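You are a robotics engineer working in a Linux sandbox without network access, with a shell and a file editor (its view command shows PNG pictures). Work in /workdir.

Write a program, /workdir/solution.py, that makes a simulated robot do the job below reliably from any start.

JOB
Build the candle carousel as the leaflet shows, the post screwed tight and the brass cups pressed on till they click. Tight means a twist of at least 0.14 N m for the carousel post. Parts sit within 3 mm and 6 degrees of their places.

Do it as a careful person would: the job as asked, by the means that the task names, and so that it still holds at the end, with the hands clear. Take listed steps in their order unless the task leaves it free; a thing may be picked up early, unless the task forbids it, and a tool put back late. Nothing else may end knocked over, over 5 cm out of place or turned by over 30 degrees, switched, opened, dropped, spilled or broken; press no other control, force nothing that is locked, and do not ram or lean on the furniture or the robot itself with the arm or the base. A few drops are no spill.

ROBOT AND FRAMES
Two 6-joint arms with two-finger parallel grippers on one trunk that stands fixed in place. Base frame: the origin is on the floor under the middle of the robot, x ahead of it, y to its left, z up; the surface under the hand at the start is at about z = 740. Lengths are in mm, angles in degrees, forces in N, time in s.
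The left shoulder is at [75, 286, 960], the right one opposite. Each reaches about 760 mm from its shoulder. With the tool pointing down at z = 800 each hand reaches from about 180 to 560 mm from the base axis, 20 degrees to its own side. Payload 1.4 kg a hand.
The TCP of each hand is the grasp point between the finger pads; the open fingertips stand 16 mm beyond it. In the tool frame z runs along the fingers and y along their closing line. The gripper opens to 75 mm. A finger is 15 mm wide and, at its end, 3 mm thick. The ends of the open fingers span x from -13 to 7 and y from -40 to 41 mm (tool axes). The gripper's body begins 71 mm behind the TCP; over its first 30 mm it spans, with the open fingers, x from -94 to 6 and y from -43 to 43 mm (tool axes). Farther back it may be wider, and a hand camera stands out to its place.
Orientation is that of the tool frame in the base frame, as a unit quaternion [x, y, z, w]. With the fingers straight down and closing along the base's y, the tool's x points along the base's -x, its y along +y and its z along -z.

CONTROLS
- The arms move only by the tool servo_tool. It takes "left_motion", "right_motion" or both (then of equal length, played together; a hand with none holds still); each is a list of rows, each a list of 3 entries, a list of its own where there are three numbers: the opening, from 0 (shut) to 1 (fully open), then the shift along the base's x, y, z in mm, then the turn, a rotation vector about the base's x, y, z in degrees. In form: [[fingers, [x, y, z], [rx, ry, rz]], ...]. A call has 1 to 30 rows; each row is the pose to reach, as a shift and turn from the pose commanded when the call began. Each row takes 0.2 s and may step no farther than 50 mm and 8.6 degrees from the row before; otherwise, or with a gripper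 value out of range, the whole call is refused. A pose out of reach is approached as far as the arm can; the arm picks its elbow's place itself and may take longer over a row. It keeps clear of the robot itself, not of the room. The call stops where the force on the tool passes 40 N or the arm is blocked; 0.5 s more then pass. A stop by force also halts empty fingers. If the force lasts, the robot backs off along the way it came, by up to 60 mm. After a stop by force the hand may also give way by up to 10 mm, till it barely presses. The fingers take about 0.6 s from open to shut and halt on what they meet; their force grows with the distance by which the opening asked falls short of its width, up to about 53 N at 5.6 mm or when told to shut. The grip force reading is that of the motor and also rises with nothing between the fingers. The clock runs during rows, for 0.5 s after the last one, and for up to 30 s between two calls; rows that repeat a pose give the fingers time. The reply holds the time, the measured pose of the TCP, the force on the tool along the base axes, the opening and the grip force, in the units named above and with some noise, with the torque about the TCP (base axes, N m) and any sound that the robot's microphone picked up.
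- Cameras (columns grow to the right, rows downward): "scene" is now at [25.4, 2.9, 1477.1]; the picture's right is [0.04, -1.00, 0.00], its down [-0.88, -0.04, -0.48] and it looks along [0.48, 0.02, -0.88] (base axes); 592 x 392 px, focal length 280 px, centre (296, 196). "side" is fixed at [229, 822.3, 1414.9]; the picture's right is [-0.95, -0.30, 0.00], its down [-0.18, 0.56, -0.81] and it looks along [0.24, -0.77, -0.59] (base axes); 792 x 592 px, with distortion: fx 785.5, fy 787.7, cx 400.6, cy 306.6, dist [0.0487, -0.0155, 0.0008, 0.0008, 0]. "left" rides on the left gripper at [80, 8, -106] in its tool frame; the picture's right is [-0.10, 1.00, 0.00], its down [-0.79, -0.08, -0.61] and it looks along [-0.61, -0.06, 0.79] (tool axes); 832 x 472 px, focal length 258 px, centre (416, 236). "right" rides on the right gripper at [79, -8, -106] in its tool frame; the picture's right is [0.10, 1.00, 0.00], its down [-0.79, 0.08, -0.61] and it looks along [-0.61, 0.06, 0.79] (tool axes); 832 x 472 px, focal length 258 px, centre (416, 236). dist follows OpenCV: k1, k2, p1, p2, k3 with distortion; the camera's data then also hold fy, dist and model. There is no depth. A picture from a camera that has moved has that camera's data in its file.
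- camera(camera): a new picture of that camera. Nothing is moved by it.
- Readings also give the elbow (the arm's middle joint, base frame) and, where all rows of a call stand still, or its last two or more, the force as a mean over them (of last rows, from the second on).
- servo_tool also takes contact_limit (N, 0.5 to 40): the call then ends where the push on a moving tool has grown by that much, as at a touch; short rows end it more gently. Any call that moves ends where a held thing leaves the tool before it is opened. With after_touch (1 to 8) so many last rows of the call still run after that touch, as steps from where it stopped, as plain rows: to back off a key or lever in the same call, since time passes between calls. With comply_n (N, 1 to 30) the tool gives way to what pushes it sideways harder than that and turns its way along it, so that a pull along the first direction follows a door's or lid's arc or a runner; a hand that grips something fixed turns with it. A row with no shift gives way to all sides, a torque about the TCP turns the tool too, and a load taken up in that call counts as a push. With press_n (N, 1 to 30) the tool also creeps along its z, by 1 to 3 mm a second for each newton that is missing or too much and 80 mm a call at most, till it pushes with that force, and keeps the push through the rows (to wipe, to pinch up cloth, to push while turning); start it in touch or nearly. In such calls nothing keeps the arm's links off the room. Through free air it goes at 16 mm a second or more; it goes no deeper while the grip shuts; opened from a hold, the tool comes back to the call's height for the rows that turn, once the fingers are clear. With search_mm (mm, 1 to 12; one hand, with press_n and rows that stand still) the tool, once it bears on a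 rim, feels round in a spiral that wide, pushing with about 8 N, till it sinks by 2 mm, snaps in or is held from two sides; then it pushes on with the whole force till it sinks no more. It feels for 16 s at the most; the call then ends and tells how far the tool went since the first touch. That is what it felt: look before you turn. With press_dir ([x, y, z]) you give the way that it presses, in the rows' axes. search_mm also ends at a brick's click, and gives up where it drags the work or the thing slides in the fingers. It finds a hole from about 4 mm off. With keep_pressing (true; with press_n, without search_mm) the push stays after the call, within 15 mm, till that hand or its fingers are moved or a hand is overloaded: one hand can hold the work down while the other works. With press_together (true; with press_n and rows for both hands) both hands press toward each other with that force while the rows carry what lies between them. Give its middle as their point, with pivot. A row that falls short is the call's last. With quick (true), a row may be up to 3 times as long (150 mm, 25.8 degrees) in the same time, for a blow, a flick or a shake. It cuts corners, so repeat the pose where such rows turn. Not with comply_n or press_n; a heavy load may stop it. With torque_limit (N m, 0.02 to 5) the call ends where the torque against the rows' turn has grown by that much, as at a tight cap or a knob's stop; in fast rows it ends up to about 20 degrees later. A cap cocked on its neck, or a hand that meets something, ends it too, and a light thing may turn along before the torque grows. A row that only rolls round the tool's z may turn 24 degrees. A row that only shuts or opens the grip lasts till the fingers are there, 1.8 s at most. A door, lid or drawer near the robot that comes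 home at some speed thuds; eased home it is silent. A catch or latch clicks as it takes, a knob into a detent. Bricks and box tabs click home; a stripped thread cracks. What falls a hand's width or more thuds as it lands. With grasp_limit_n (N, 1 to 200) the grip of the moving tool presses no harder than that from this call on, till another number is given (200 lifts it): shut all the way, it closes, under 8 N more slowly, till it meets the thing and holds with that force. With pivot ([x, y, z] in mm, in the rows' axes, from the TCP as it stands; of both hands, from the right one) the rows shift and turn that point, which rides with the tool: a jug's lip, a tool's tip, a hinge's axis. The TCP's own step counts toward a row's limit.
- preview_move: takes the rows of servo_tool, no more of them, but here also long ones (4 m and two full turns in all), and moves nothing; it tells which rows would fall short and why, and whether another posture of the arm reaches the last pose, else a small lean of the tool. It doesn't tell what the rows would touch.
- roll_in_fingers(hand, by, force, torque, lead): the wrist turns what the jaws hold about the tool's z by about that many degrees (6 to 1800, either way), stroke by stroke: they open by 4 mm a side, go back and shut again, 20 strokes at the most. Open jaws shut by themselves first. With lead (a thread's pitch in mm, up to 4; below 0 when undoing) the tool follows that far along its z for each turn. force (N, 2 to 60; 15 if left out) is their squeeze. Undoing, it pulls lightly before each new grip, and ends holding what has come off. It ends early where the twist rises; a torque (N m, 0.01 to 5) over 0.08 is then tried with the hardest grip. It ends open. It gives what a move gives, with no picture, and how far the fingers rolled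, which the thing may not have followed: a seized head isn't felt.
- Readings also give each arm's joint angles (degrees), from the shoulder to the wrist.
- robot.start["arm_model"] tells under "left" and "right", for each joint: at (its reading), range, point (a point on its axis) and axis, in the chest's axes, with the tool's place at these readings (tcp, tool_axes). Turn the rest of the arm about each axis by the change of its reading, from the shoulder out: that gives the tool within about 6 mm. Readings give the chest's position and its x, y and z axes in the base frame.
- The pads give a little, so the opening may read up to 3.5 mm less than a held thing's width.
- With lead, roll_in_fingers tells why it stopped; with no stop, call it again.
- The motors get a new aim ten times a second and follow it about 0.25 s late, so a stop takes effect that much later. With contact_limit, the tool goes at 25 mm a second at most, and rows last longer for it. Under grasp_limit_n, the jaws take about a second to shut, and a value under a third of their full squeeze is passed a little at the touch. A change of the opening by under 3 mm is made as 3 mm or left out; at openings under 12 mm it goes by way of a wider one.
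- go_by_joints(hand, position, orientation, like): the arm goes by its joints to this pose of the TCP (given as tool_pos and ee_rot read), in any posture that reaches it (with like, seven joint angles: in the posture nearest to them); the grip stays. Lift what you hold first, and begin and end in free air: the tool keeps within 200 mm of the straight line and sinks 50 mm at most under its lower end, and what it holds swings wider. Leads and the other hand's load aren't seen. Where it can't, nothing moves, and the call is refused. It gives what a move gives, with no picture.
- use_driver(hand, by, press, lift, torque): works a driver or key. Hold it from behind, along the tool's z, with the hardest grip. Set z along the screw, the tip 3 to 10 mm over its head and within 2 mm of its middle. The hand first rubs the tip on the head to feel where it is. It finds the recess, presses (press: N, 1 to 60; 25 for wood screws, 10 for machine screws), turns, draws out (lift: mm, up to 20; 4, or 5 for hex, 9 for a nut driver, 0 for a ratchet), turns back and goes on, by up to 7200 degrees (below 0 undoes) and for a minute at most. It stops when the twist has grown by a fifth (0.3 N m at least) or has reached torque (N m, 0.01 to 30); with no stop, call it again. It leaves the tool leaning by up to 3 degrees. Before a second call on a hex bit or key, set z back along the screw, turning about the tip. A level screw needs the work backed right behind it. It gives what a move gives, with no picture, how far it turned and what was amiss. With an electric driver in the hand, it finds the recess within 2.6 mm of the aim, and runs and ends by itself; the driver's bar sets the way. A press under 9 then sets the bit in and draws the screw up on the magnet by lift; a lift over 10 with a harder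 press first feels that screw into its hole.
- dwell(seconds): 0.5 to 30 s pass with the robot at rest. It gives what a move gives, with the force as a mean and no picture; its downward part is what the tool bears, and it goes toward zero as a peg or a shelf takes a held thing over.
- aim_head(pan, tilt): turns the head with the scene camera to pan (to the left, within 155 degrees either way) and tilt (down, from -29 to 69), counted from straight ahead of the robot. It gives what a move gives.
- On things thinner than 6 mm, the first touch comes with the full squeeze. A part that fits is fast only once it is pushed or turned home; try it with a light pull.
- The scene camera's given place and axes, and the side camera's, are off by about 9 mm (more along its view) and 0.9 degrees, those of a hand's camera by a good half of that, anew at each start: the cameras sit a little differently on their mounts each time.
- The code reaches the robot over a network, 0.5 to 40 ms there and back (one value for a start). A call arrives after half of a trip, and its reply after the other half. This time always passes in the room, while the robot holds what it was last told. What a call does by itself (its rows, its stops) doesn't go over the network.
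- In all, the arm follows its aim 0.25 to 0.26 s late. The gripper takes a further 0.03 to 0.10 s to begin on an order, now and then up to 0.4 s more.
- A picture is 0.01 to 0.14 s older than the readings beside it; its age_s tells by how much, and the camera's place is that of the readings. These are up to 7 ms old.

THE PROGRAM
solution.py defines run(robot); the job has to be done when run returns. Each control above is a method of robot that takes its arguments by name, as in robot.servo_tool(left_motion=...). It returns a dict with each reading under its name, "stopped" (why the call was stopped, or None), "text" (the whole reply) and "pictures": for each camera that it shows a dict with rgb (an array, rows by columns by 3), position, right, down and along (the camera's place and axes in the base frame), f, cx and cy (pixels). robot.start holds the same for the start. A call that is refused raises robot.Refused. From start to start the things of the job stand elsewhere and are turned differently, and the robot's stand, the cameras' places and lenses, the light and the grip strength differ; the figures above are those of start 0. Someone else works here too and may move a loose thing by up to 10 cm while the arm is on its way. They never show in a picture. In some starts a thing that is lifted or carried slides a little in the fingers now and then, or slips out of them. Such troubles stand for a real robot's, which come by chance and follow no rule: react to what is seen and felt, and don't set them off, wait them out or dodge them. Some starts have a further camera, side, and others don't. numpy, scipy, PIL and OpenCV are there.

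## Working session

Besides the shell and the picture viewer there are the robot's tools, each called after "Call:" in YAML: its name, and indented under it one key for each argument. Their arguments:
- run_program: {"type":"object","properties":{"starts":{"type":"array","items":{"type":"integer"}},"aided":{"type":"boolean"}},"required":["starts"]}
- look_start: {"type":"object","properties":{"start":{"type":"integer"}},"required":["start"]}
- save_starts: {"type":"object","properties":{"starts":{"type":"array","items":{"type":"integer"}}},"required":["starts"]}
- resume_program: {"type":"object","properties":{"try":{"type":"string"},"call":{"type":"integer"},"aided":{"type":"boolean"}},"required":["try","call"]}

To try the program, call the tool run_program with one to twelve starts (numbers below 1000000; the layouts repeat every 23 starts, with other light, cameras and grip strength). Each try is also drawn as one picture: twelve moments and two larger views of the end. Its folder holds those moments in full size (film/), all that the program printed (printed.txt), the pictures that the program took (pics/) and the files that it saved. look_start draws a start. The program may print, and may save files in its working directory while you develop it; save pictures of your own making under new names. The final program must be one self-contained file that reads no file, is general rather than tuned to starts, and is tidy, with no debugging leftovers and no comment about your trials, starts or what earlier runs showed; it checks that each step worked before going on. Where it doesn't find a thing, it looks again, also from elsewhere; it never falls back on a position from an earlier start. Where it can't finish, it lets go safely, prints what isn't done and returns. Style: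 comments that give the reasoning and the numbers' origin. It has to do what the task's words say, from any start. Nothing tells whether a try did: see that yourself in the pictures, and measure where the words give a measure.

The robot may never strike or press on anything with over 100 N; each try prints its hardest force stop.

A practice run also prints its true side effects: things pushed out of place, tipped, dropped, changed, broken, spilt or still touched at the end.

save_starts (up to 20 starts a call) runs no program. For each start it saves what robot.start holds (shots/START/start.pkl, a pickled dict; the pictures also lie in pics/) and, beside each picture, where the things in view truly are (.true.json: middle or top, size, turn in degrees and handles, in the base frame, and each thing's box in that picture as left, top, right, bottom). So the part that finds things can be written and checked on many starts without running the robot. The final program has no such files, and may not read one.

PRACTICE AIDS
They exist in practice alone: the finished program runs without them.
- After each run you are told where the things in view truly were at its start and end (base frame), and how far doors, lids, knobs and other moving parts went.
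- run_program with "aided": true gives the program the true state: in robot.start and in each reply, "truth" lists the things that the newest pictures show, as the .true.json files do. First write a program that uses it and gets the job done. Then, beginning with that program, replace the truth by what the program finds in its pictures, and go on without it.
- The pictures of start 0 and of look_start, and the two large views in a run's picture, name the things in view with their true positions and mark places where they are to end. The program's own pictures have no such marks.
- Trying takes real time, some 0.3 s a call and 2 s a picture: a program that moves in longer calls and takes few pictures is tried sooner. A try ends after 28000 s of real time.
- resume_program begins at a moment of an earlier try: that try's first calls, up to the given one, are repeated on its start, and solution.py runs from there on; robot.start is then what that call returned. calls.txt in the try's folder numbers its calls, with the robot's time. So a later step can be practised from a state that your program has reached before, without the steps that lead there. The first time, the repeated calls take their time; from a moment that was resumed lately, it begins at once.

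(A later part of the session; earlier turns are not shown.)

```bash
cd /workdir; cat src/d_arm.py src/e_calibrate.py
```

```text
# ---------------------------------------------------------------------------------------------
# Arms. Link lengths and joint ranges are those of robot.start["arm_model"]; a posture is the
# six joints that move. `side` is 1 for the left arm and -1 for the right.
# ---------------------------------------------------------------------------------------------

LINKS = np.array([[60, 0, 960], [20, 0, 0], [0, 0, 264.05], [245.05, 0, 60], [74, 0, 0],
                  [0, 0, 0]])
WRIST = np.array([-44.05, 0, -166.3])  # where the last two axes cross, in the tool frame
FLANGE = shift([166.3, 0, -44.05]) @ turn(90 * Y)
# The elbow is straight at 13.8. Under about 31 the hand drifts by centimetres that the readings
# don't show, so it is kept above that.
LOWEST = np.array([-148, -88, 32, -88, 2, -118.0])
HIGHEST = np.array([173, 118, 175, 88, 178, 118.0])
STIFFNESS = np.array([1.4, 1.4, 1.4, 0.175, 0.175, 0.175])  # N m per degree, from pushing
PLATFORM = np.array([160.0, 893.0])  # front edge (x) and top (z) of the slab that bears the arms


def joint_axes(side):
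    return np.array([-side * Z, Y, Y, Y, side * Z, -side * X])


@cache
def joint_terms(side):
    """A joint's pose on the link before it is terms[0] + sin * terms[1] + (1 - cos) * terms[2]."""
    cross = np.pad(np.cross(np.eye(3), joint_axes(side)[:, None]), ((0, 0), (0, 1), (0, 1)))
    return np.array([shift(link) for link in LINKS]), cross, cross @ cross


def link_poses(side, postures):
    """The poses of the six links and of the tool, for one posture or an array of them."""
    angles = np.radians(np.subtract(postures, [0, 0, 90, 0, 90, 0]))[..., None, None]
    terms = joint_terms(side)
    steps = terms[0] + np.sin(angles) * terms[1] + (1 - np.cos(angles)) * terms[2]
    poses = list(itertools.accumulate([shift(300 * side * Y), *np.moveaxis(steps, -3, 0), FLANGE],
                                      np.matmul))
    return np.stack(poses[1:], axis=-3)


def forward(side, postures):
    return link_poses(side, postures)[..., 6, :, :]


def joint_room(postures):
    return np.minimum(postures - LOWEST, HIGHEST - postures).min(-1)


def inverse(side, poses):
    """The elbow-up posture for each tool pose, and the degrees left to the nearest joint stop."""
    upper, lower = LINKS[2, 2], norm(LINKS[3])
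    bend = np.arctan2(LINKS[3, 2], LINKS[3, 0])
    wrist = poses[..., :3, :3] @ WRIST + poses[..., :3, 3] - LINKS[0] - 300 * side * Y
    bearing = np.arctan2(wrist[..., 1], wrist[..., 0])
    cos, sin = np.cos(bearing), np.sin(bearing)
    ahead = cos[..., None] * poses[..., 0, :3] + sin[..., None] * poses[..., 1, :3]
    across = cos[..., None] * poses[..., 1, :3] - sin[..., None] * poses[..., 0, :3]
    dip = np.arctan2(-poses[..., 2, 2], ahead[..., 2])
    out = norm(wrist[..., :2]) - LINKS[1, 0] - LINKS[4, 0] * np.cos(dip)
    up = wrist[..., 2] + LINKS[4, 0] * np.sin(dip)
    elbow = np.arccos(np.clip((out**2 + up**2 - upper**2 - lower**2) / (2 * upper * lower), -1, 1))
    shoulder = np.arctan2(out, up) - np.arctan2(lower * np.sin(elbow), upper + lower * np.cos(elbow))
    postures = np.degrees(np.stack([
        -side * bearing, shoulder, elbow + bend, dip - shoulder - elbow - bend + np.pi / 2,
        np.pi / 2 + side * np.arcsin(np.clip(across[..., 2], -1, 1)),
        -side * np.arctan2(across[..., 0], across[..., 1])], axis=-1))
    return postures, joint_room(postures)


def gravity_torques(side, postures):
    """N m on each joint, from rough masses (kg) at the middles of the links and in the hand."""
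    links = link_poses(side, postures)
    at = links[..., :6, :2, 3]
    centres = np.concatenate([(at[..., 1:4, :] + at[..., 2:5, :]) / 2, np.array(
        [[-44, 0, -146, 1], [-36, 0, -91, 1]]) @ links[..., 6, :2, :].swapaxes(-1, -2)], axis=-2)
    borne = np.triu(np.ones((6, 5)), -1) * [1.4, 1.0, 0.45, 0.4, 0.75]  # by each joint
    levers = 9.81e-3 * (borne @ centres - borne.sum(1)[:, None] * at)
    axes = (links[..., :6, :2, :3] * joint_axes(side)[:, None]).sum(-1)
    return axes[..., 1] * levers[..., 0] - axes[..., 0] * levers[..., 1]


def densify(postures, step):
    return np.vstack([np.linspace(a, b, int(np.abs(b - a).max() / step) + 2)[:-1]
                      for a, b in zip(postures, postures[1:])] + [postures[-1]])


def straight(start, goal, point=(0, 0, 0)):
    """Poses along the way on which a point of the tool goes straight; the start is left out."""
    step = gap(goal, start, point)
    count = int(max(norm(step[:3]) / 10, norm(step[3:]) / 4)) + 1
    return np.array([twist(step * k / count, apply(start, point)) @ start
                     for k in range(1, count + 1)])


def camera_pose(picture):
    pose = shift(picture["position"])
    u, _, v = np.linalg.svd(np.c_[picture["right"], picture["down"], picture["along"]])
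    pose[:3, :3] = u @ v
    return pose


class Arm:
    """One arm. Poses are true poses unless they are called readings or aims; postures are
    always as the motors count them."""

    # What separates the readings from the truth: six joint offsets, each joint's sag in degrees
    # per N m, and a twist of the arm's foot. Means and sigmas, from calibrating a dozen arms.
    TYPICAL = np.array([0, 0.5, -0.5, 0, 0, 0, 0, 0.03, 0.03, 0.4, 0.6, 0, 0, 0, 0, 0, -1.2, 0])
    DOUBT = np.array([0.6, 1, 1, 2.5, 2.5, 2.5, 0.01, 0.03, 0.05, 0.25, 0.3, 0.01,
                      12, 6, 6, 0.3, 0.4, 0.01])

    def __init__(self, robot, name):
        self.robot, self.name = robot, name
        self.side = 1 if name == "left" else -1
        self.shoulder = LINKS[0] + 300 * self.side * Y
        self.errors = self.TYPICAL
        self.opening = 75.0
        self.load, self.load_width = None, 0.0  # the part in the fingers
        self.snaps = 0
        self.note(robot.start)
        self.aim = self.reading
        self.given_mount = inv(self.reading) @ camera_pose(robot.start["pictures"][name])
        self.mount, self.mounts = self.given_mount, []

    def note(self, reply):
        self.reply = reply
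        self.reading = shift(reply[self.name + "_tool_pos"])
        self.reading[:3, :3] = Rotation.from_quat(reply[self.name + "_ee_rot"]).as_matrix()
        self.width = reply[self.name + "_gripper_width"]
        self.force = np.array(reply[self.name + "_contact_force"])
        self.snaps += any(line.startswith("heard") and ("snap" in line or "click" in line)
                          for line in reply["text"].split("\n"))

    def joint_errors(self, postures):
        return self.errors[:6] + self.errors[6:12] * gravity_torques(self.side, postures)

    def links(self, postures):
        return (twist(self.errors[12:], self.shoulder)
                @ link_poses(self.side, postures + self.joint_errors(postures)))

    def tool(self, postures):
        return self.links(postures)[..., 6, :, :]

    def true(self, readings):
        return self.tool(inverse(self.side, readings)[0])

    def solve(self, poses):
        """Postures for tool poses, and the degrees that each leaves to the nearest joint stop."""
        joints = inverse(self.side, inv(twist(self.errors[12:], self.shoulder)) @ poses)[0]
        postures = joints - self.joint_errors(joints - self.errors[:6])
        return postures, joint_room(postures)

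    @property
    def pose(self):
        return self.true(self.reading)

    @property
    def posture(self):
        return inverse(self.side, self.reading)[0]

    @property
    def lead(self):
        """How far each joint's aim is ahead of it."""
        return inverse(self.side, self.aim)[0] - self.posture

    def look(self):
        picture = self.robot.camera(camera=self.name)["pictures"][self.name]
        if len(self.mounts) < 7:  # one rounded reading is 0.4 mm off, the median of seven isn't
            self.mounts.append(gap(inv(self.reading) @ camera_pose(picture), self.given_mount))
        self.reading = camera_pose(picture) @ inv(self.given_mount)
        shot = Shot(picture, np.eye(4))
        shot.arm, shot.reading, shot.width = self, self.reading, self.width
        return self.place(shot)

    def place(self, shot):
        """Gives one of this arm's pictures its pose and its blind area, by the calibration."""
        shot.tool = self.true(shot.reading)
        shot.eye = shot.tool @ self.mount
        shot.hidden = shot.mask(gripper(shot.width), shot.tool, 2)
        return shot

    def send(self, aims, **options):
        """Commands rows of poses as the motors read them; returns why it stopped, if it did."""
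        for first in range(0, len(aims), 30):
            batch = aims[first:first + 30]
            rows = [[self.opening / 75, *gap(aim, self.aim).reshape(2, 3).tolist()]
                    for aim in batch]
            self.note(self.robot.servo_tool(**{self.name + "_motion": rows}, **options))
            short = self.reply["stopped"] or "out of reach" in self.reply["text"]
            self.aim = self.reading if short else batch[-1]
            if self.load and self.width < max(self.load_width - 7, self.load_width / 3):
                lost, self.load = self.load, None
                raise Trouble(f"a {lost.kind.name} slipped out of the {self.name} hand")
            if self.reply["stopped"]:
                return self.reply["stopped"]
        return None

    def follow(self, postures, pace=1.0, **options):
        """Goes through postures at that share of the top speed, easing in and out so that the
        soft joints don't swing on."""
        postures = np.clip(postures, LOWEST - [1, 1, 5, 1, 1, 1], HIGHEST + 1)
        fine = densify(np.vstack([inverse(self.side, self.aim)[0], postures]), 0.5)
        poses = forward(self.side, fine)
        length = np.r_[0, np.cumsum(np.maximum.reduce([
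            norm(np.diff(poses[:, :3, 3], axis=0)) / 42,
            norm(rotvec(poses[1:] @ inv(poses[:-1]))) / 8,
            np.abs(np.diff(fine, axis=0))[:, :4].max(1) / 6]))]
        for count in itertools.count(1):
            k = np.arange(1, count + 1)
            done = np.cumsum(np.minimum.reduce([np.full(count, pace), 0.35 * k, 0.2 * k[::-1]]))
            if done[-1] >= length[-1]:
                break
        return self.send(forward(self.side, np.column_stack([
            np.interp(done / done[-1] * length[-1], length, joint) for joint in fine.T])), **options)

    def move(self, goal, pace=0.4, **options):
        """Straight to a pose. The lead that the joints have now makes up for their sag."""
        return self.follow(self.solve(straight(self.pose, goal))[0] + self.lead, pace, **options)

    def lean(self, *offsets, rows=3, **options):
        """Shifts the aim through offsets from where it is now. In free air the hand follows to
        within a mm or two; against something fixed the arm is a spring of about 0.7 N/mm."""
        corners = np.vstack([np.zeros(3), *offsets]) @ self.pose[:3, :3] @ self.reading[:3, :3].T
        return self.send([shift(step) @ self.aim for a, b in zip(corners, corners[1:])
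                          for step in np.linspace(a, b, rows + 1)[1:]], **options)

    def settle(self, goal, within, tries=3):
        """Moves the aim by what is missing till the hand is there."""
        for _ in range(tries):
            miss = goal[:3, 3] - self.pose[:3, 3]
            if (np.abs(miss) < within).all() or self.lean(np.clip(0.8 * miss, -5, 5), rows=2):
                return

    def spring(self, force, point):
        """The leads with which the joints make a force at a point, and no other."""
        links = self.links(self.posture)[:6]
        axes = np.einsum("kij,kj->ki", links[:, :3, :3], joint_axes(self.side))
        return np.cross(axes, point - links[:, :3, 3]) @ force / 1000 / STIFFNESS

    def relax(self, lead):
        """Stops pushing: `lead` is what it was in free air."""
        self.follow([self.posture + lead], 0.3)

    def grip(self, opening, force=200):
        self.opening = opening
        if opening:
            self.load = None
        self.send([self.aim] * 2, grasp_limit_n=force)


# ---------------------------------------------------------------------------------------------
# Calibration
# ---------------------------------------------------------------------------------------------

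# The part of the table that the arms can reach, as a grid.
CORNER, CELL, GRID = np.array([120.0, -680.0]), 4.0, (180, 360)
RIM = Shape("brown", BASE.pieces)


def find_mount(arm, shots):
    """Where the camera truly sits on the hand, from how the open fingers show in it."""
    old = arm.given_mount
    arm.given_mount = twist(np.median(arm.mounts, axis=0), old[:3, 3]) @ old
    for shot in shots:
        shot.reading = shot.reading @ old @ inv(arm.given_mount)
    views = [Shot({"rgb": s.raw, "f": s.f, "cx": s.centre[0] + 0.5, "cy": s.centre[1] + 0.5},
                  arm.given_mount) for s in shots[:4]]
    for view in views:
        view.hidden[int(view.centre[1] + 0.21 * view.f):] = 1  # the sliders begin here
    # The stated mount may be a centimetre off, so the fit is begun from several sides.
    fit = max((Fit(views, fingers(shots[0].width), np.eye(4), [4, 4, 5, 0.35, 0.35, 0.35],
                   (14, 10, 7, 5, 4, 3, 2), shift(start))
               for start in [np.zeros(3), *box((0,), (-7, 7), (-7, 7))]), key=lambda fit: fit.share)
    if fit.share < 0.4:
        raise Trouble(f"the {arm.name} camera does not show the fingers")
    arm.mount = inv(fit.pose) @ arm.given_mount


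def spot_base(shots):
    """The base anywhere on the table: the one brown disc that is 200 mm wide."""
    seen = sum(s.flat(1 - s.hidden, TABLE + 15, CORNER, GRID, CELL) for s in shots)
    brown = sum(s.flat((s.colour("brown") - s.colour("table")) * (1 - s.hidden), TABLE + 15,
                       CORNER, GRID, CELL) for s in shots) / (seen + 0.01)
    radius = np.hypot(*np.mgrid[-30:31, -30:31]) * CELL
    disc = np.float32(radius < 95) - ((radius > 105) & (radius < 120))
    score = cv2.filter2D(brown, -1, disc, borderType=cv2.BORDER_CONSTANT)
    return shift([*(CORNER + CELL * np.array(np.unravel_index(score.argmax(), GRID))), TABLE])


def fit_base(shot, guess, spread, reaches):
    """The base in one picture, whichever way it is turned; None if it isn't clearly there."""
    rim = Fit([shot], RIM, guess, spread, reaches)
    if rim.share < 0.3:
        return None
    fit = Fit([shot], BASE, best_turn([shot], BASE, rim.pose, 90), [10, 10, 10, 3, 3, 5],
              (4, 3, 2, 2))
    return fit if fit.share > 0.55 and fit.count > 110 else None


def calibrate(arms, shots):
    """Finds the joint errors that make all pictures agree on one base, lying on the table."""
    sightings = [(s, fit_base(s, spot_base([s]), [20, 20, 20, 3, 3, 0.1], (16, 11, 7, 5, 3)))
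                 for s in shots]
    sightings = [(s, fit) for s, fit in sightings if fit]
    if not sightings:
        raise Trouble("the base is not in sight")
    middle = np.median([fit.pose[:2, 3] for _, fit in sightings], axis=0)
    turns = np.radians([4 * heading(fit.pose[:, 0]) for _, fit in sightings])
    base = shift([*middle, TABLE]) @ turn(np.angle(np.exp(1j * turns).sum(), deg=True) / 4 * Z)
    for _ in range(2):
        base = adjust_arms(arms, sightings, base)
        sightings = [(s, fit_base(s.arm.place(s), base, [5, 5, 5, 1, 1, 0.1], (6, 4, 3)))
                     for s in shots]
        sightings = [(s, fit) for s, fit in sightings if fit]
    for arm in arms:
        if sum(s.arm is arm and norm(fit.pose[:3, 3] - base[:3, 3]) < 6
               for s, fit in sightings) < 4:
            raise Trouble(f"too few pictures of the {arm.name} hand agree on the base")
    return base


def adjust_arms(arms, sightings, base):
    """One least-squares round over both arms' errors and the base's place and turn."""
    groups = []
    for arm in arms:
        own = [(s, fit) for s, fit in sightings if s.arm is arm]
        if own:
            # The holes repeat every 90 degrees. Backlash adds about 0.6 mm and 0.15 degrees
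            # to what a picture leaves open.
            seen = [inv(s.tool) @ fit.pose @ turn(90 * Z * round(
                heading((inv(fit.pose) @ base)[:, 0]) / 90)) for s, fit in own]
            scales = [np.linalg.cholesky(inv(inv(fit.information + 1e-3 * np.eye(6))
                                             + np.diag([0.6**2] * 3 + [0.15**2] * 3))).T
                      for _, fit in own]
            groups.append((arm, np.array([s.reading for s, _ in own]), np.array(seen),
                           np.array(scales)))

    def moved(x):
        return twist([x[0], x[1], 0, 0, 0, x[2]], base[:3, 3]) @ base

    def misses(x):
        target, result = moved(x), []
        for (arm, readings, seen, scales), scaled in zip(groups, np.split(x[3:], len(groups))):
            arm.errors = Arm.TYPICAL + scaled * Arm.DOUBT
            found = arm.true(readings) @ seen
            miss = np.c_[(found - target)[:, :3] @ [*BASE.middle, 1], rotvec(found @ inv(target))]
            # In the middle of the workspace the fingertips are within a few mm of their reading.
            middle = tool_pose([400, 150 * arm.side, 800])
            result += [np.einsum("nij,nj->ni", scales, miss).ravel(), scaled,
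                       gap(arm.true(middle), middle)[:3] / 3]
        return np.concatenate(result)

    x = np.zeros(3 + len(Arm.DOUBT) * len(groups))
    for loss in ("soft_l1", "cauchy"):
        x = least_squares(misses, x, loss=loss, f_scale=2.5, max_nfev=20).x
    misses(x)
    return moved(x)
```

```bash
cd /workdir; cat src/f_parts.py src/g_world.py
```

```text
# ---------------------------------------------------------------------------------------------
# The kinds of parts, and finding them
# ---------------------------------------------------------------------------------------------

def leaning(angle):
    """Which way is up, in a round part's frame, when its axis leans by this much."""
    return apply(turn(angle * Y), Z)


class Kind:
    """`rests` are the ways a part can lie: which way is up in its frame, and the heights of
    its lowest point above the table (on a rack or on the base it is not 0). They are the faces
    of the part's hull that have its centre of mass above them."""

    def __init__(self, name, shape, count, rests):
        self.name, self.shape, self.count, self.rests = name, shape, count, rests
        self.round = shape is not VANE
        self.usual = 1 if self.round else 3  # how many of the rests occur without a fall

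    def resting(self, up, yaw=0.0, place=(0, 0), height=0.0):
        """The pose in which the part rests with its middle over a place."""
        up = unit(np.array(up, float))
        pose = turn(yaw * Z) @ turn(swing(up, Z) if up[2] > -0.999 else 180 * X)
        return shift([*(place - apply(pose, self.shape.middle)[:2]),
                      TABLE + height - apply(pose, self.shape.corners)[:, 2].min()]) @ pose


ON_SIDE, BLADE_FLAT = (0.106, -0.982, 0.159), (-0.16, -0.54, 0.83)  # the usual rests of a vane
UPSIDE_DOWN = (-0.1, 0.5, -0.86)
# Attitudes from which a vane that is let go tips into the first two, by its centre of mass.
TIPS_ON_SIDE, TIPS_FLAT = (0.14, -0.96, -0.26), (-0.13, -0.62, 0.77)
KINDS = {kind.name: kind for kind in (
    Kind("post", POST, 1, [(Z, [0]), (leaning(92), [0, 20])]),
    Kind("tree", TREE, 4, [(Z, [0, 20]), (leaning(101), [0, 20])]),
    Kind("cup", CUP, 4, [(Z, [0, 20]), (leaning(90), [0, 20]), (-Z, [0, 20])]),
    Kind("candle", CANDLE, 4, [(Z, [0, 6]), (leaning(90), [0, 20])]),
    Kind("hub", HUB, 1, [(Z, [0, 20]), (leaning(90), [0]), (-Z, [0, 20])]),
    Kind("vane", VANE, 6, [(ON_SIDE, [0, 20]), (BLADE_FLAT, [0, 10, 20]), ((-0.05, 0, 1), [11]),
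                           ((0.132, 0.991, 0), [0]), (UPSIDE_DOWN, [0, 20])]))}
LEVELS = np.arange(0, 133, CELL)  # heights above the table; the post's wood ends at 124


class Survey:
    """Several pictures merged into a grid of small cubes over the table.

    For each colour a cube holds the pictures' vote, from 1 (all show that colour there) to -1
    (all show bare table behind it). Any other colour may be something in the way, so it counts
    only a third against.
    """

    def __init__(self, shots):
        self.shots = shots
        names = ["table", "beech", "green", "brass", "red", "birch"]
        sums = np.zeros((len(LEVELS), *GRID, len(names) + 1), np.float32)
        cells = CORNER + CELL * np.moveaxis(np.indices(GRID), 0, -1)
        for shot in shots:
            seen = 1 - shot.hidden
            layers = [shot.colour(name) * seen for name in names] + [np.float32(seen)]
            nearness = np.float32(200**2 / (200**2 + norm(cells - shot.eye[:2, 3]) ** 2))
            for some in (slice(0, 4), slice(4, 7)):  # OpenCV warps four layers at the most
                image = np.dstack(layers[some])
                for k, level in enumerate(LEVELS):
                    sums[k, ..., some] += (shot.flat(image, TABLE + level, CORNER, GRID, CELL)
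                                           * nearness[..., None])
        sums[..., :-1] /= sums[..., -1:] + 0.05
        self.shares = dict(zip(names, np.moveaxis(sums, -1, 0)))

    def votes(self, colour):
        own, table = self.shares[colour], self.shares["table"]
        return own - table - (1 - own - table) / 3

    def showing(self, shape, pose):
        """The pictures that have a shape in view, the best first."""
        core = apply(pose, shape.core)
        merits = [(s.sees(s.project(core)).mean(), norm(s.eye[:3, 3] - core[0])) for s in self.shots]
        return [self.shots[k] for k in np.argsort([far / 1000 - seen for seen, far in merits])
                if merits[k][0] > 0.7]

    def presence(self, shape, pose):
        """The best pictures' vote for a shape's colour inside it, against the table's and the
        base's. Other colours may be something in front, so they don't count."""
        votes = []
        for shot in self.showing(shape, pose)[:5]:
            uv = shot.project(apply(pose, shape.core))[None]
            own = shot.colour(shape.colour, uv)
            behind = np.maximum(shot.colour("table", uv), shot.colour("brown", uv))
            votes.append((own - behind * (1 - own)).mean())
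        return np.mean(votes) if votes else 0.0

    def guesses(self, kind):
        """Resting poses in which a kind's shape covers its colour and little else, best first:
        (score, whether it is a usual rest, pose)."""
        votes = self.votes(kind.shape.colour)
        seeds = np.argwhere(votes[:12].max(0) > 0.25)
        votes = np.pad(votes, ((0, 30), (30, 30), (30, 30)), constant_values=-1)
        strides = np.array([votes.shape[2], 1, votes[0].size])
        anchors = (seeds + 30) @ strides[:2]
        guesses = []
        # End for end a lying part covers much the same cubes, so both ways get their guesses.
        for (rest, (up, heights)), half in itertools.product(enumerate(kind.rests), (0, 180)):
            yaws = [0] if kind.round and abs(up[2]) > 0.99 else range(half, half + 180, 8)
            if half not in yaws:
                continue
            poses = [kind.resting(up, yaw, height=h) for h in heights for yaw in yaws]
            scores = np.zeros((len(poses), len(seeds)))
            for score, pose in zip(scores, poses):
                for points, sign in ((kind.shape.core, 1), (kind.shape.halo, -1)):
                    cubes = np.rint((apply(pose, points) - TABLE * Z) / CELL).astype(int)
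                    cubes = cubes[cubes[:, 2] >= 0]
                    score += sign * votes.ravel()[anchors[:, None] + cubes @ strides].mean(1)
            best, left = scores.argmax(0), scores.max(0)
            for _ in range(kind.count + 4):
                if not len(left) or left.max() < 0.45:
                    break
                k = left.argmax()
                guesses.append((left[k], rest < kind.usual,
                                shift([*(CORNER + CELL * seeds[k]), 0]) @ poses[best[k]]))
                left[norm(seeds - seeds[k]) * CELL < 20] = 0
        return sorted(guesses, key=lambda guess: -guess[0] - guess[1])

    def confirm(self, kind, pose):
        """Fits a guess to the pictures that show it best; returns the pose and how well it fits."""
        shots = self.showing(kind.shape, pose)[:4]
        if not shots:
            return pose, 0.0
        lean = 0.3 if kind.round and abs(pose[2, 2]) > 0.99 else 6
        pose = Fit(shots, kind.shape, pose, [4, 4, 0.3, lean, lean, 6], (5, 3, 2)).pose
        shares = sorted(Fit([s], kind.shape, pose, [1.5, 1.5, 1.5, 1, 1, 1], (3, 2)).share
                        for s in shots)
        return pose, np.mean(shares[-3:])

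    def find(self, kind, taken, seats, fallen):
        """The poses of the parts of one kind, the surest first, leaving out those in `taken`.

        A hub, cup or vane looks much the same upside down, but is hardly so unless one has
        `fallen`. A part that has slipped from the fingers may also be in one of the free `seats`.
        """
        checked, bonus = [], 0.2 if fallen else 1.0
        in_seats = [(1.5 * self.presence(kind.shape, pose), True, pose) for pose in seats * fallen]
        for score, usual, pose in in_seats + self.guesses(kind):
            rival = max([c[0] for c in checked if overlap(kind, pose, c[1])] + [0])
            if (score > 0.55 and rival < score + bonus * usual + 1.9
                    and not any(overlap(kind, pose, other) for other in taken)):
                pose, share = self.confirm(kind, pose)
                if share > 0.45:
                    checked.append((score + 2 * share + bonus * usual, pose))
        found = []
        for _, pose in sorted(checked, key=lambda c: -c[0]):
            if not any(overlap(kind, pose, other) for other in found):
                found.append(pose)
        return found


def overlap(kind, pose, other):
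    return (kind.shape.distance(apply(inv(other) @ pose, kind.shape.core)) < 4).mean() > 0.25


# ---------------------------------------------------------------------------------------------
# What stands on the table, and how much room it leaves
# ---------------------------------------------------------------------------------------------

def map_clutter(shots, known):
    """Points on everything that is neither table nor part, and the cells of bare table.

    A cube is empty if pictures show bare table behind it, and nothing floats. Pixels that show
    known parts say nothing either way.
    """
    sums = np.zeros((len(LEVELS), *GRID, 4), np.float32)
    for shot in shots:
        seen = (1 - shot.hidden) * (sum(shot.mask(shape, pose, 4) for shape, pose in known) == 0)
        wood = np.maximum(shot.colour("brown"), shot.colour("beech"))
        layers = np.dstack([seen, shot.colour("table") * seen, wood * seen,
                            shot.colour("metal") * seen]).astype(np.float32)
        for k, level in enumerate(LEVELS):
            sums[k] += shot.flat(layers, TABLE + level, CORNER, GRID, CELL)
    seen, table, wood, metal = np.moveaxis(sums, -1, 0)
    solid = table < 0.3 + 0.1 * seen
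    top = np.zeros(GRID, np.uint8)
    bare = ndimage.binary_opening(~solid[0], np.ones((5, 5)))
    cv2.fillConvexPoly(top, cv2.convexHull(np.argwhere(bare)[:, ::-1].astype(np.int32)), 1)
    top = ndimage.binary_erosion(top, iterations=3, border_value=1)
    solid[0] = ndimage.binary_opening(solid[0] & top & (seen[0] > 0.9), np.ones((2, 2)))
    cells = np.argwhere(solid[0])
    feet = np.c_[CORNER + CELL * cells, np.full(len(cells), TABLE + 3)]
    apart = np.full(GRID, np.inf)  # from the nearest known part
    apart[tuple(cells.T)] = np.min([shape.distance(apply(inv(pose), feet))
                                    for shape, pose in known], axis=0)
    solid[0] &= apart >= 3
    heights = np.cumprod(solid, axis=0).sum(0) * CELL + CELL * solid[0]
    blobs, count = ndimage.label(solid[0])
    for blob in (blobs == k + 1 for k in range(count)):
        if blob.sum() < 40 and metal[0][blob].sum() > 0.5 * seen[0][blob].sum():
            heights[blob] = 92  # the tab of a wick, which is too thin to be carved
        elif blob.sum() < 40 and apart[blob].min() < 18:
            heights[blob] = 0  # a part's shadow
        elif blob.sum() < 1000 and wood[0][blob].sum() > 0.5 * seen[0][blob].sum():
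            heights[blob] = np.minimum(heights[blob], 21)  # the racks are 20 mm high
        elif blob.sum() > 1000:
            # A leaflet hides the table behind it. It leans back by 25 to 30 degrees.
            slope = 2.2 * CELL * np.cumsum(blob, axis=0)
            heights[blob] = np.where(heights > LEVELS[-1] + CELL, np.minimum(slope, 230),
                                     np.minimum(heights, slope + 20))[blob]
    columns = heights[..., None] > np.arange(0, 240, CELL)
    shell = np.argwhere(columns & ~ndimage.binary_erosion(columns, border_value=1))
    return shell * CELL + [*CORNER, TABLE], top & ~solid[0]


def ball_grid(xs, ys, zs, radius):
    return np.c_[box(xs, ys, zs), np.full(len(xs) * len(ys) * len(zs), float(radius))]


def finger_balls(width):
    """Balls (x, y, z, radius) that fill the fingers, in the tool frame."""
    rows = [(14.4, 5, -2.6, 3, 1.6), (10, 4, -7, 3, 2.2), (4, 3.5, -12, 3, 2.8),
            (-3, 3, -16, 3, 3.4), (-12, 2.5, -21, 4, 4.4), (-24, 0, -24, 3, 7), (-40, -3, -33, 3, 10)]
    return np.vstack([ball_grid(np.linspace(near, far, count), [s * (width / 2 + r)], [z], r)
                      for z, near, far, count, r in rows for s in (-1, 1)])


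def hand_balls(width):
    """The same for the rest of the hand: sliders, body, motor, wrist and camera."""
    slider = width / 2 + 17
    return np.vstack([
        ball_grid([-58, -40, -22, -3], [-slider, -slider / 3, slider / 3, slider], [-64], 11),
        ball_grid(np.linspace(-81, -7, 5), np.linspace(-36, 36, 5), [-86], 16),
        [[-44, 0, -118, 34], [*WRIST, 48], [88, 0, -114, 24], [55, 0, -135, 20], [20, 0, -135, 20]]])


FOREARM = np.r_[ball_grid([-180, -120, -60], [0], [-30], 50), ball_grid([0, 40], [0], [0], 50)]


# For each kind: what bears it, its homes there, the height above its home at which it meets
# the rim, and the height below which it is surely in. The post's home is where its thread takes.
FITS = {"post": (None, [shift(25.5 * Z)], 8.5, 2),
        "tree": (None, [shift([*hole, 15]) for hole in HOLES], 7, 3),
        "cup": (None, [shift([*pin, 20]) for pin in PINS], 6.5, 3.6),
        "candle": ("cup", [shift(12 * Z)], 12.4, 7),
        "hub": ("post", [shift(125.5 * Z)], 19.5, 12),
        "vane": ("hub", [slot @ shift([19.5, 0, 31]) for slot in SLOTS], 13, 7.5)}
DROOP = turn(2.8 * Y)  # a vane that is let go hangs in the play of its slot


class Seat:
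    """A place for a part: `home` is its pose on the part that bears it, or else on the base."""

    def __init__(self, bench, name, bearer, number):
        self.bench, self.bearer, self.number = bench, bearer, number
        _, homes, self.depth, self.inside = FITS[name]
        self.home, self.spins = homes[number], name == "vane"
        self.hides = {"tree": 5, "candle": 12.4, "vane": 13}.get(name, -1)

    @property
    def pose(self):
        return self.bench.on(self.bearer) @ self.home


class Part:
    """A thing on the table. Once it is built in, it has a `seat`, and `home` is its pose on
    what bears it. `held` is its pose in the tool frame while it is carried."""

    def __init__(self, kind, pose):
        self.kind, self.shape, self.pose = kind, kind.shape, pose
        self.seat = self.home = self.held = self.gripped = self.hung = self.choice = None
        self.failures = np.zeros(2 * len(GRASPS[kind.name]))  # by arm and grasp

    @property
    def showing(self):
        """Its shape without what is hidden in its seat, or in the candles' rack."""
        if self.seat:
            return self.shape.sunk(self.seat.hides)
        in_rack = self.shape is CANDLE and tilt(self.pose) < 10 and self.pose[2, 3] > TABLE + 2.5
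        return self.shape.sunk(14) if in_rack else self.shape


class Room:
    """Tells how far an arm keeps from everything, as things stand now."""

    AMPLE = 18.0  # more clearance than this isn't worth telling apart

    def __init__(self, clutter, base, parts, rotor=False):
        """With `rotor`, all the space under the finished rotor counts as taken."""
        self.base = base[:3, 3]
        self.drum = (116, 197) if rotor else (100, 20)  # radius and height
        self.tree = cKDTree(np.vstack([clutter, [self.base]]
                                      + [apply(part.pose, part.shape.skin) for part in parts]),
                            balanced_tree=False)

    def from_things(self, points, reach):
        """Distances from everything but the table itself."""
        slab = np.abs(points - [0, 0, PLATFORM[1] - 30]) - [PLATFORM[0], 430, 30]
        base = np.stack([norm(points[..., :2] - self.base[:2]), points[..., 2] - TABLE],
                        axis=-1) - self.drum
        return np.minimum.reduce([self.tree.query(points, distance_upper_bound=reach)[0],
                                  norm(np.maximum(slab, 0)), norm(np.maximum(base, 0))])

    def around(self, poses, balls, rise=0.0):
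        """For each pose, the clearance of balls that ride on it, after lifting them by `rise`."""
        points = np.c_[balls[:, :3], np.ones(len(balls))] @ poses[..., :3, :].swapaxes(-1, -2)
        points[..., 2] += rise
        room = np.minimum(points[..., 2] - TABLE - balls[:, 3], self.AMPLE).min(-1)
        for radius in np.unique(balls[:, 3]):
            room = np.minimum(room, self.from_things(points[..., balls[:, 3] == radius, :],
                                                     radius + self.AMPLE).min(-1) - radius)
        return room

    def clearance(self, arm, postures, width, load=None, fingers_rise=0.0):
        """For each posture. `load` is points on a held part, in the tool frame."""
        links = arm.links(postures)
        tools = links[..., 6, :, :]
        rooms = [self.around(tools, finger_balls(width), fingers_rise),
                 self.around(tools, hand_balls(width)),
                 self.around(links[..., 3, :, :], FOREARM)]
        if load is not None:
            rooms.append(self.around(tools, np.c_[load, np.full(len(load), 2.0)]))
        return np.min(rooms, axis=0)
```

```bash
cd /workdir; cat src/h_plan.py
```

```text
# ---------------------------------------------------------------------------------------------
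# Planning: which hand takes which part how, and where it is set down on the way if need be
# ---------------------------------------------------------------------------------------------

PAD = np.array([0.5, 0, 11.5])  # the middle of the pads' ends, 4.5 mm short of the tips
SPINS = np.array([turn(a * Z) for a in range(0, 360, 12)])


class Grasp:
    """`pose` is the tool in the part's frame, `width` what lies between the pads.

    `awkward` is what it costs to put the part into its seat this way. A `loose` grasp only
    serves to bring it nearer, and the part may turn in it. One that comes at a `skew` to the
    part's faces turns it by `squaring` (in the tool frame) as the fingers shut.
    """

    def __init__(self, at, orientation, pitch, width, slack, cost, awkward=0.0, loose=False,
                 skew=0.0):
        square, self.pose = (shift(at) @ orientation @ tool_pose(np.zeros(3), yaw, pitch)
                             @ shift(-PAD) for yaw in (0, skew))
        self.squaring = inv(square) @ self.pose
        self.width, self.opening, self.cost, self.loose = width, width + 2 * slack, cost, loose
        # Beyond a pitch of 20 the camera sees a seat too flatly to tell how far away it is, and
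        # below -10 the part hides it.
        self.awkward = awkward + max(pitch - 20, -10 - pitch, 0) / 5


def round_grasps(height, width, steepest=45, awkward=0.0):
    """Across the axis. Pitches beyond `steepest` only serve to turn a fallen part over."""
    pitches = [-45, -30, -15, 0, 10, 20, 30, 38, 45, 55, 75, 90, 105, 125, 135, 150, 170, 195, 225]
    return [Grasp(height * Z, np.eye(4), pitch, width, 7,
                  min(abs(pitch - 15) / 40, 1) + (abs(pitch) > steepest), awkward)
            for pitch in pitches]


def far_grasps(height, width, rolls):
    """For bringing a round part nearer: the higher up it is held and the more the hand is rolled,
    the farther the hand can lean before its camera meets the table."""
    return [Grasp(height * Z, turn(roll * X), pitch, width, 7, 3 + abs(roll) / 24, np.inf, True)
            for roll in rolls for pitch in (45, 50)]


def vane_grasps():
    """Grasps from the sides of the vane's length, each facing either way at several pitches.

    The first ones hold the bar by its sides with the camera over the tenon, and only they put
    it in. A far vane is only reached by a leaning hand, which has to take it as it can.
    """
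    square = [(0, 0, (11, 0, 8.5), 10), (0, 180, (16, 0, 8.5), 10)] + [
        (side, yaw, at, width) for side, at, width in
        ((90, (20, -2, 6), 12), (180, (21, 0, 3.5), 10), (270, (20, 2, 6), 12)) for yaw in (0, 180)]
    grasps = [Grasp(at, turn(side * X) @ turn(yaw * Z), pitch, width, 5,
                    (side > 90) + abs(pitch - 10) / 50, np.inf if side else yaw / 20)
              for side, yaw, at, width in square for pitch in (-35, -20, 0, 15, 26, 38)]
    loose = [(side, yaw, 0, (22, 0, 8), 11, (-20, 0, 15, 26))  # upright in the rack
             for side in (-13, 13) for yaw in (0, 180)]
    loose += [(side, yaw, skew, at, width, (15, 26, 38, 44)) for side, at, width, skews in (
        (83, (22, -2, 6), 12, (-32, -16, 0, 16, 32)), (33, (24, -1, 8), 13, (-32, -16, 0, 16, 32)),
        (210, (24, 1, 4), 13, (-25, 0, 25))) for yaw in (0, 180) for skew in skews]  # as it lies
    loose += [(81, yaw, 0, (0, -5, z), 9, (15, 26, 32, 38))  # on its side, by the tenon's ends
              for yaw, z in ((90, -8.8), (-90, -12))]
    return grasps + [Grasp(at, turn(side * X) @ turn(yaw * Z), pitch, width, 5 + abs(skew) / 4,
                           3 + abs(pitch - 10) / 50 + abs(skew) / 16 + (yaw % 180 > 0),
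                           np.inf, True, skew)
                     for side, yaw, skew, at, width, pitches in loose for pitch in pitches]


# Trees are held by their widest tier, the post by its neck. A candle is best held low: with a
# longer lever it turns in the fingers when its foot rubs on the cup.
GRASPS = {"post": round_grasps(90, 19.5),
          "tree": round_grasps(14, 28.5) + far_grasps(28, 23.4, (-12, 0, 12)),
          "cup": round_grasps(10, 24) + far_grasps(17, 24, (-24, -12, 12, 24)),
          "candle": round_grasps(27, 14, 60) + round_grasps(45, 14, 60, 2.5),
          "hub": round_grasps(18, 56),
          "vane": vane_grasps()}


def way_out(tools):
    """The steepest way up on which open fingers stay beside what they have let go."""
    closing = tools[..., :3, 1]
    return unit(Z - closing * closing[..., 2:])


def lifted(tools, distance):
    tools = tools.copy()
    tools[..., :3, 3] += distance * way_out(tools)
    return tools


def stance_costs(arm, tools, grasp, room):
    """How cramped each tool pose is, by the joints' stops and by things nearby; inf if too much."""
    cost = np.full(len(tools), np.inf)
    postures, slack = arm.solve(tools)
    above, slack_above = arm.solve(lifted(tools, 35))
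    slack = np.minimum(slack, slack_above + 2)
    k = np.flatnonzero(slack > 3)
    if len(k):
        # Fingertips have to come close to what is under them, but to nothing beside them. The
        # lower one of a rolled hand may brush the table as it opens, and so may a loose grasp.
        free = room.clearance(arm, np.array([postures[k], above[k]]), grasp.opening,
                              fingers_rise=11).min(0)
        under = room.around(tools[k], finger_balls(grasp.opening),
                            5 * np.abs(tools[k, 2:3, 1]) + 5 * grasp.loose)
        cost[k] = np.where((free > 3) & (under > 0.8), 4 * ramp(free, 16, 3) ** 2
                           + 1.5 * ramp(slack[k], 14, 3) ** 2 + np.abs(postures[k, 5]) / 400, np.inf)
    return cost


def stances(ways, kind, poses, room, wanted=None):
    """For each pose of a part and each way (arm, grasp): the best stance's cost and tool pose."""
    spins = SPINS if kind.round else SPINS[:1]
    poses, costs, best = np.reshape(poses, (-1, 1, 4, 4)), [], []
    for k, (arm, grasp) in enumerate(ways):
        tools = poses @ spins @ grasp.pose
        cost = np.full(tools.shape[:2], np.inf)
        # The closing line's slope: a rolling part is taken squarely, a loose grasp nearly so.
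        slope = 0.45 if grasp.loose else 0.12 if kind.round else 1
        downward = (tools[..., 2, 2] < -0.2) & (np.abs(tools[..., 2, 1]) < slope)
        if downward.any() and (wanted is None or wanted[k]):
            cost[downward] = stance_costs(arm, tools[downward], grasp, room)
        costs.append(cost.min(1) + grasp.cost / 2)
        best.append(tools[np.arange(len(poses)), cost.argmin(1)])
    return np.stack(costs, axis=1), np.stack(best, axis=1)


def resting_places(part, room, bare):
    """Poses on free spots of the table in which the part can be let go.

    Returns them, the risk of each, and for each the index of the pose in which it comes to rest.
    """
    kind = part.kind
    spots = box(range(220, 600, 20), range(-400, 401, 20), [TABLE + 20])
    cells = tuple(np.int32((spots[:, :2] - CORNER) / CELL).T)
    free = np.minimum(room.from_things(spots, 99), CELL * ndimage.distance_transform_edt(bare)[cells])
    # Roomy spots that both arms reach are best; they are taken well apart.
    merit = np.where(free > 28, np.minimum(free, 80) - norm(spots[:, :2] - [340, 0]) / 10, -np.inf)
    places = [apply(part.pose, kind.shape.middle)[:2]]
    while len(places) < (14 if kind.round else 24) and np.isfinite(merit.max()):
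        places.append(spots[merit.argmax(), :2])
        merit[norm(spots[:, :2] - places[-1]) < 45] = -np.inf
    # Each entry: which way is up, at what height, the risk, and the entry that it settles into.
    if kind.round:
        releases = [(Z, 0, 0, 0)]
        if tilt(part.pose) > 20:
            releases.append((kind.rests[1][0], 0, 1, 1))
    else:
        releases = [(BLADE_FLAT, 0, 0, 0), (TIPS_FLAT, 0, 0.3, 0), (ON_SIDE, 0, 0, 2)]
        if part.pose[2, 1] > 0.3:
            releases.append((TIPS_ON_SIDE, 20, 1, 2))  # high enough for the hand to lie level
    poses, risks, settles, firsts = [], [], [], []
    for up, height, risk, into in releases:
        firsts.append(len(poses))
        own = [kind.resting(up, yaw, place, height) for place in places
               for yaw in ([0] if up is Z else range(0, 360, 20))]
        poses, risks = poses + own, risks + [risk] * len(own)
        settles += range(firsts[into], firsts[into] + len(own))
    poses, settles = np.array(poses), np.array(settles)
    points = np.c_[kind.shape.core, np.ones(len(kind.shape.core))] @ poses[:, :3].swapaxes(1, 2)
    free = np.minimum(room.from_things(points, 30), norm(points[..., :2] - room.base[:2]) - 100)
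    free = free.min(1) - 3
    cells = np.clip(np.int32((points[..., :2] - CORNER) / CELL), 0, np.subtract(GRID, 1))
    good = (free > 8) & bare[cells[..., 0], cells[..., 1]].all(1)
    good &= good[settles]
    return poses[good], (risks + ramp(free, 20, 8))[good], (np.cumsum(good) - 1)[settles[good]]


class Leg:
    """One carry: an arm takes the part with `grasp` at tool pose `take` and lets go at `put`."""

    EFFORT = 2.0  # a further carry is worth this much in stance costs

    def __init__(self, bench, part, seats, via_table=False, direct=True):
        """The first carry of the cheapest chain from the part's pose to any of the seats."""
        kind, ways = part.kind, bench.ways(part.kind.name)
        held = any(arm.load is part for arm in bench.arms)
        room, later = bench.room(part), bench.room(part, rotor=not kind.round)
        places, risks, settles = resting_places(part, later, bench.bare) if via_table else ([], 0, [])
        poses = [part.pose, *(seat.pose for seat in seats), *places]
        first_place = 1 + len(seats)

        def everywhere(ways):
            near = stances(ways, kind, poses[:first_place], room)
            wanted = [not grasp.loose or held or np.isfinite(cost)
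                      for (_, grasp), cost in zip(ways, near[0][0])]
            return map(np.concatenate, zip(near, stances(ways, kind, places, later, wanted)))

        costs, tools = everywhere(ways)
        costs[:first_place] += part.failures
        costs[1:first_place] += [grasp.awkward for _, grasp in ways]
        if bench.built("vane"):
            costs[0] += 6 * np.isinf(stances(ways, kind, poses[:1], later)[0][0])
        to_go = np.r_[np.inf, np.zeros(len(seats)), np.full(len(places), np.inf)]
        for _ in range(3 * via_table):
            onward = costs[first_place:] + (costs + to_go[:, None]).min(0) + self.EFFORT
            to_go[first_place:] = onward.min(1)[settles] + risks
        to_go[1:first_place] = 0 if direct else np.inf
        self.part = part
        self.choice = part.choice if held else (costs[0] + (costs + to_go[:, None]).min(0)).argmin()
        self.arm, self.grasp = ways[self.choice]
        costs, tools = costs[:, self.choice], tools[:, self.choice]
        if held:
            # It goes on as it now lies in the fingers; any place is better than none.
            actual = copy.copy(self.grasp)
            actual.pose, actual.loose = inv(part.held), kind.round and actual.loose
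            new_costs, new_tools = (values[:, 0] for values in everywhere([(self.arm, actual)]))
            new_costs[1:first_place] += part.failures[self.choice] + actual.awkward
            tools = np.where(np.isfinite(new_costs)[:, None, None], new_tools, tools)
            costs = np.r_[0, np.minimum(new_costs, costs + 60)[1:]]
            to_go[first_place:] = np.minimum(to_go[first_place:], 50)
        goal = (costs + to_go).argmin()
        self.cost = costs[0] + costs[goal] + to_go[goal] + self.EFFORT
        self.take, self.put, self.goal = tools[0], tools[goal], poses[goal]
        self.seat = seats[goal - 1] if 0 < goal < first_place else None
        self.rest = places[settles[goal - first_place]] if goal >= first_place else self.goal


def raised(arm, posture, height, slant=(0, 0)):
    """Postures that take the TCP up to a height: in a line as far as the arm reaches, then on
    by turning the shoulder."""
    pose = arm.tool(posture)
    steps = [shift([*np.multiply(slant, min(dz, 100)), dz]) @ pose
             for dz in np.arange(0, max(height - pose[2, 3], 0) + 10, 10)]
    postures, slack = arm.solve(np.array(steps))
    postures = np.vstack([posture, postures[1:][np.minimum.accumulate(slack[1:]) > 1]])
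    while arm.tool(postures[-1])[2, 3] < height - 5 and postures[-1, 1] > -40:
        postures = np.vstack([postures, np.clip(postures[-1] + [0, -2, 0, 2, 0, 0], -999, HIGHEST - 1)])
    return postures


def best_slant(arm, posture, room, load):
    """How far to go aside for each mm up, so that the hand comes out from among things."""
    def tightest(slant):
        free = room.clearance(arm, raised(arm, posture, 980, slant), arm.opening, load)
        return (free - np.minimum(free[0] + np.arange(len(free)) - 2.5, 12)).min()

    if tightest((0, 0)) > 0:
        return 0, 0
    return max((polar(steep, angle) for steep in (0, 0.2, 0.45, 0.9) for angle in range(0, 360, 30)),
               key=lambda slant: min(tightest(slant), 1) - norm(slant))


def route(arm, goal, room, load=None, over=95):
    """A way through the joints to a posture: up, across and down, no higher than it has to be.

    Far moves keep `over` mm above the table: 95 clears any loose part, wherever it has been put.
    """
    start = arm.posture
    hang = 16 if load is None else max(16, arm.pose[2, 3] - apply(arm.pose, load)[:, 2].min())
    far = norm(gap(arm.tool(goal), arm.pose)[:3]) > 40 or np.abs(goal - start).max() > 15
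    lowest = TABLE + over + hang if far else 0
    heights = [lowest, *range(int(max(lowest, 850)) + 25, 1100, 25)]
    detours = [np.zeros(6)] + [np.array([swerve, -20 * pull, 25 * pull, -5 * pull, 0, 0])
                               for pull in (1, 0, 2) for swerve in (0, -20, 20) if pull or swerve]
    ends = room.clearance(arm, np.array([start, goal]), arm.opening, load).min()
    out, back = (best_slant(arm, posture, room, load) for posture in (start, goal))
    best = (-np.inf, None)
    for detour, height in itertools.product(detours, heights):
        up, down = raised(arm, start, height, out), raised(arm, goal, height, back)[::-1]
        via = np.clip((up[-1] + down[0]) / 2 + detour, LOWEST + 1, HIGHEST - 1)
        across = densify(np.array([up[-1], via, down[0]]), 1.0)
        path = densify(np.vstack([up, across, down]), 1.0)
        if arm.tool(across)[:, 2, 3].min() < lowest - 15:
            continue
        free = room.clearance(arm, path, arm.opening, load).min()
        if free > min(ends - 2.5, 15) and room.clearance(
                arm, across, arm.opening, load).min() > (15 if far else ends - 2.5):
            return path
        best = max(best, (free, path), key=lambda option: option[0])
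    if best[0] < min(ends - 3, 5):
        raise Trouble(f"no clear way for the {arm.name} arm")
    return best[1]
```

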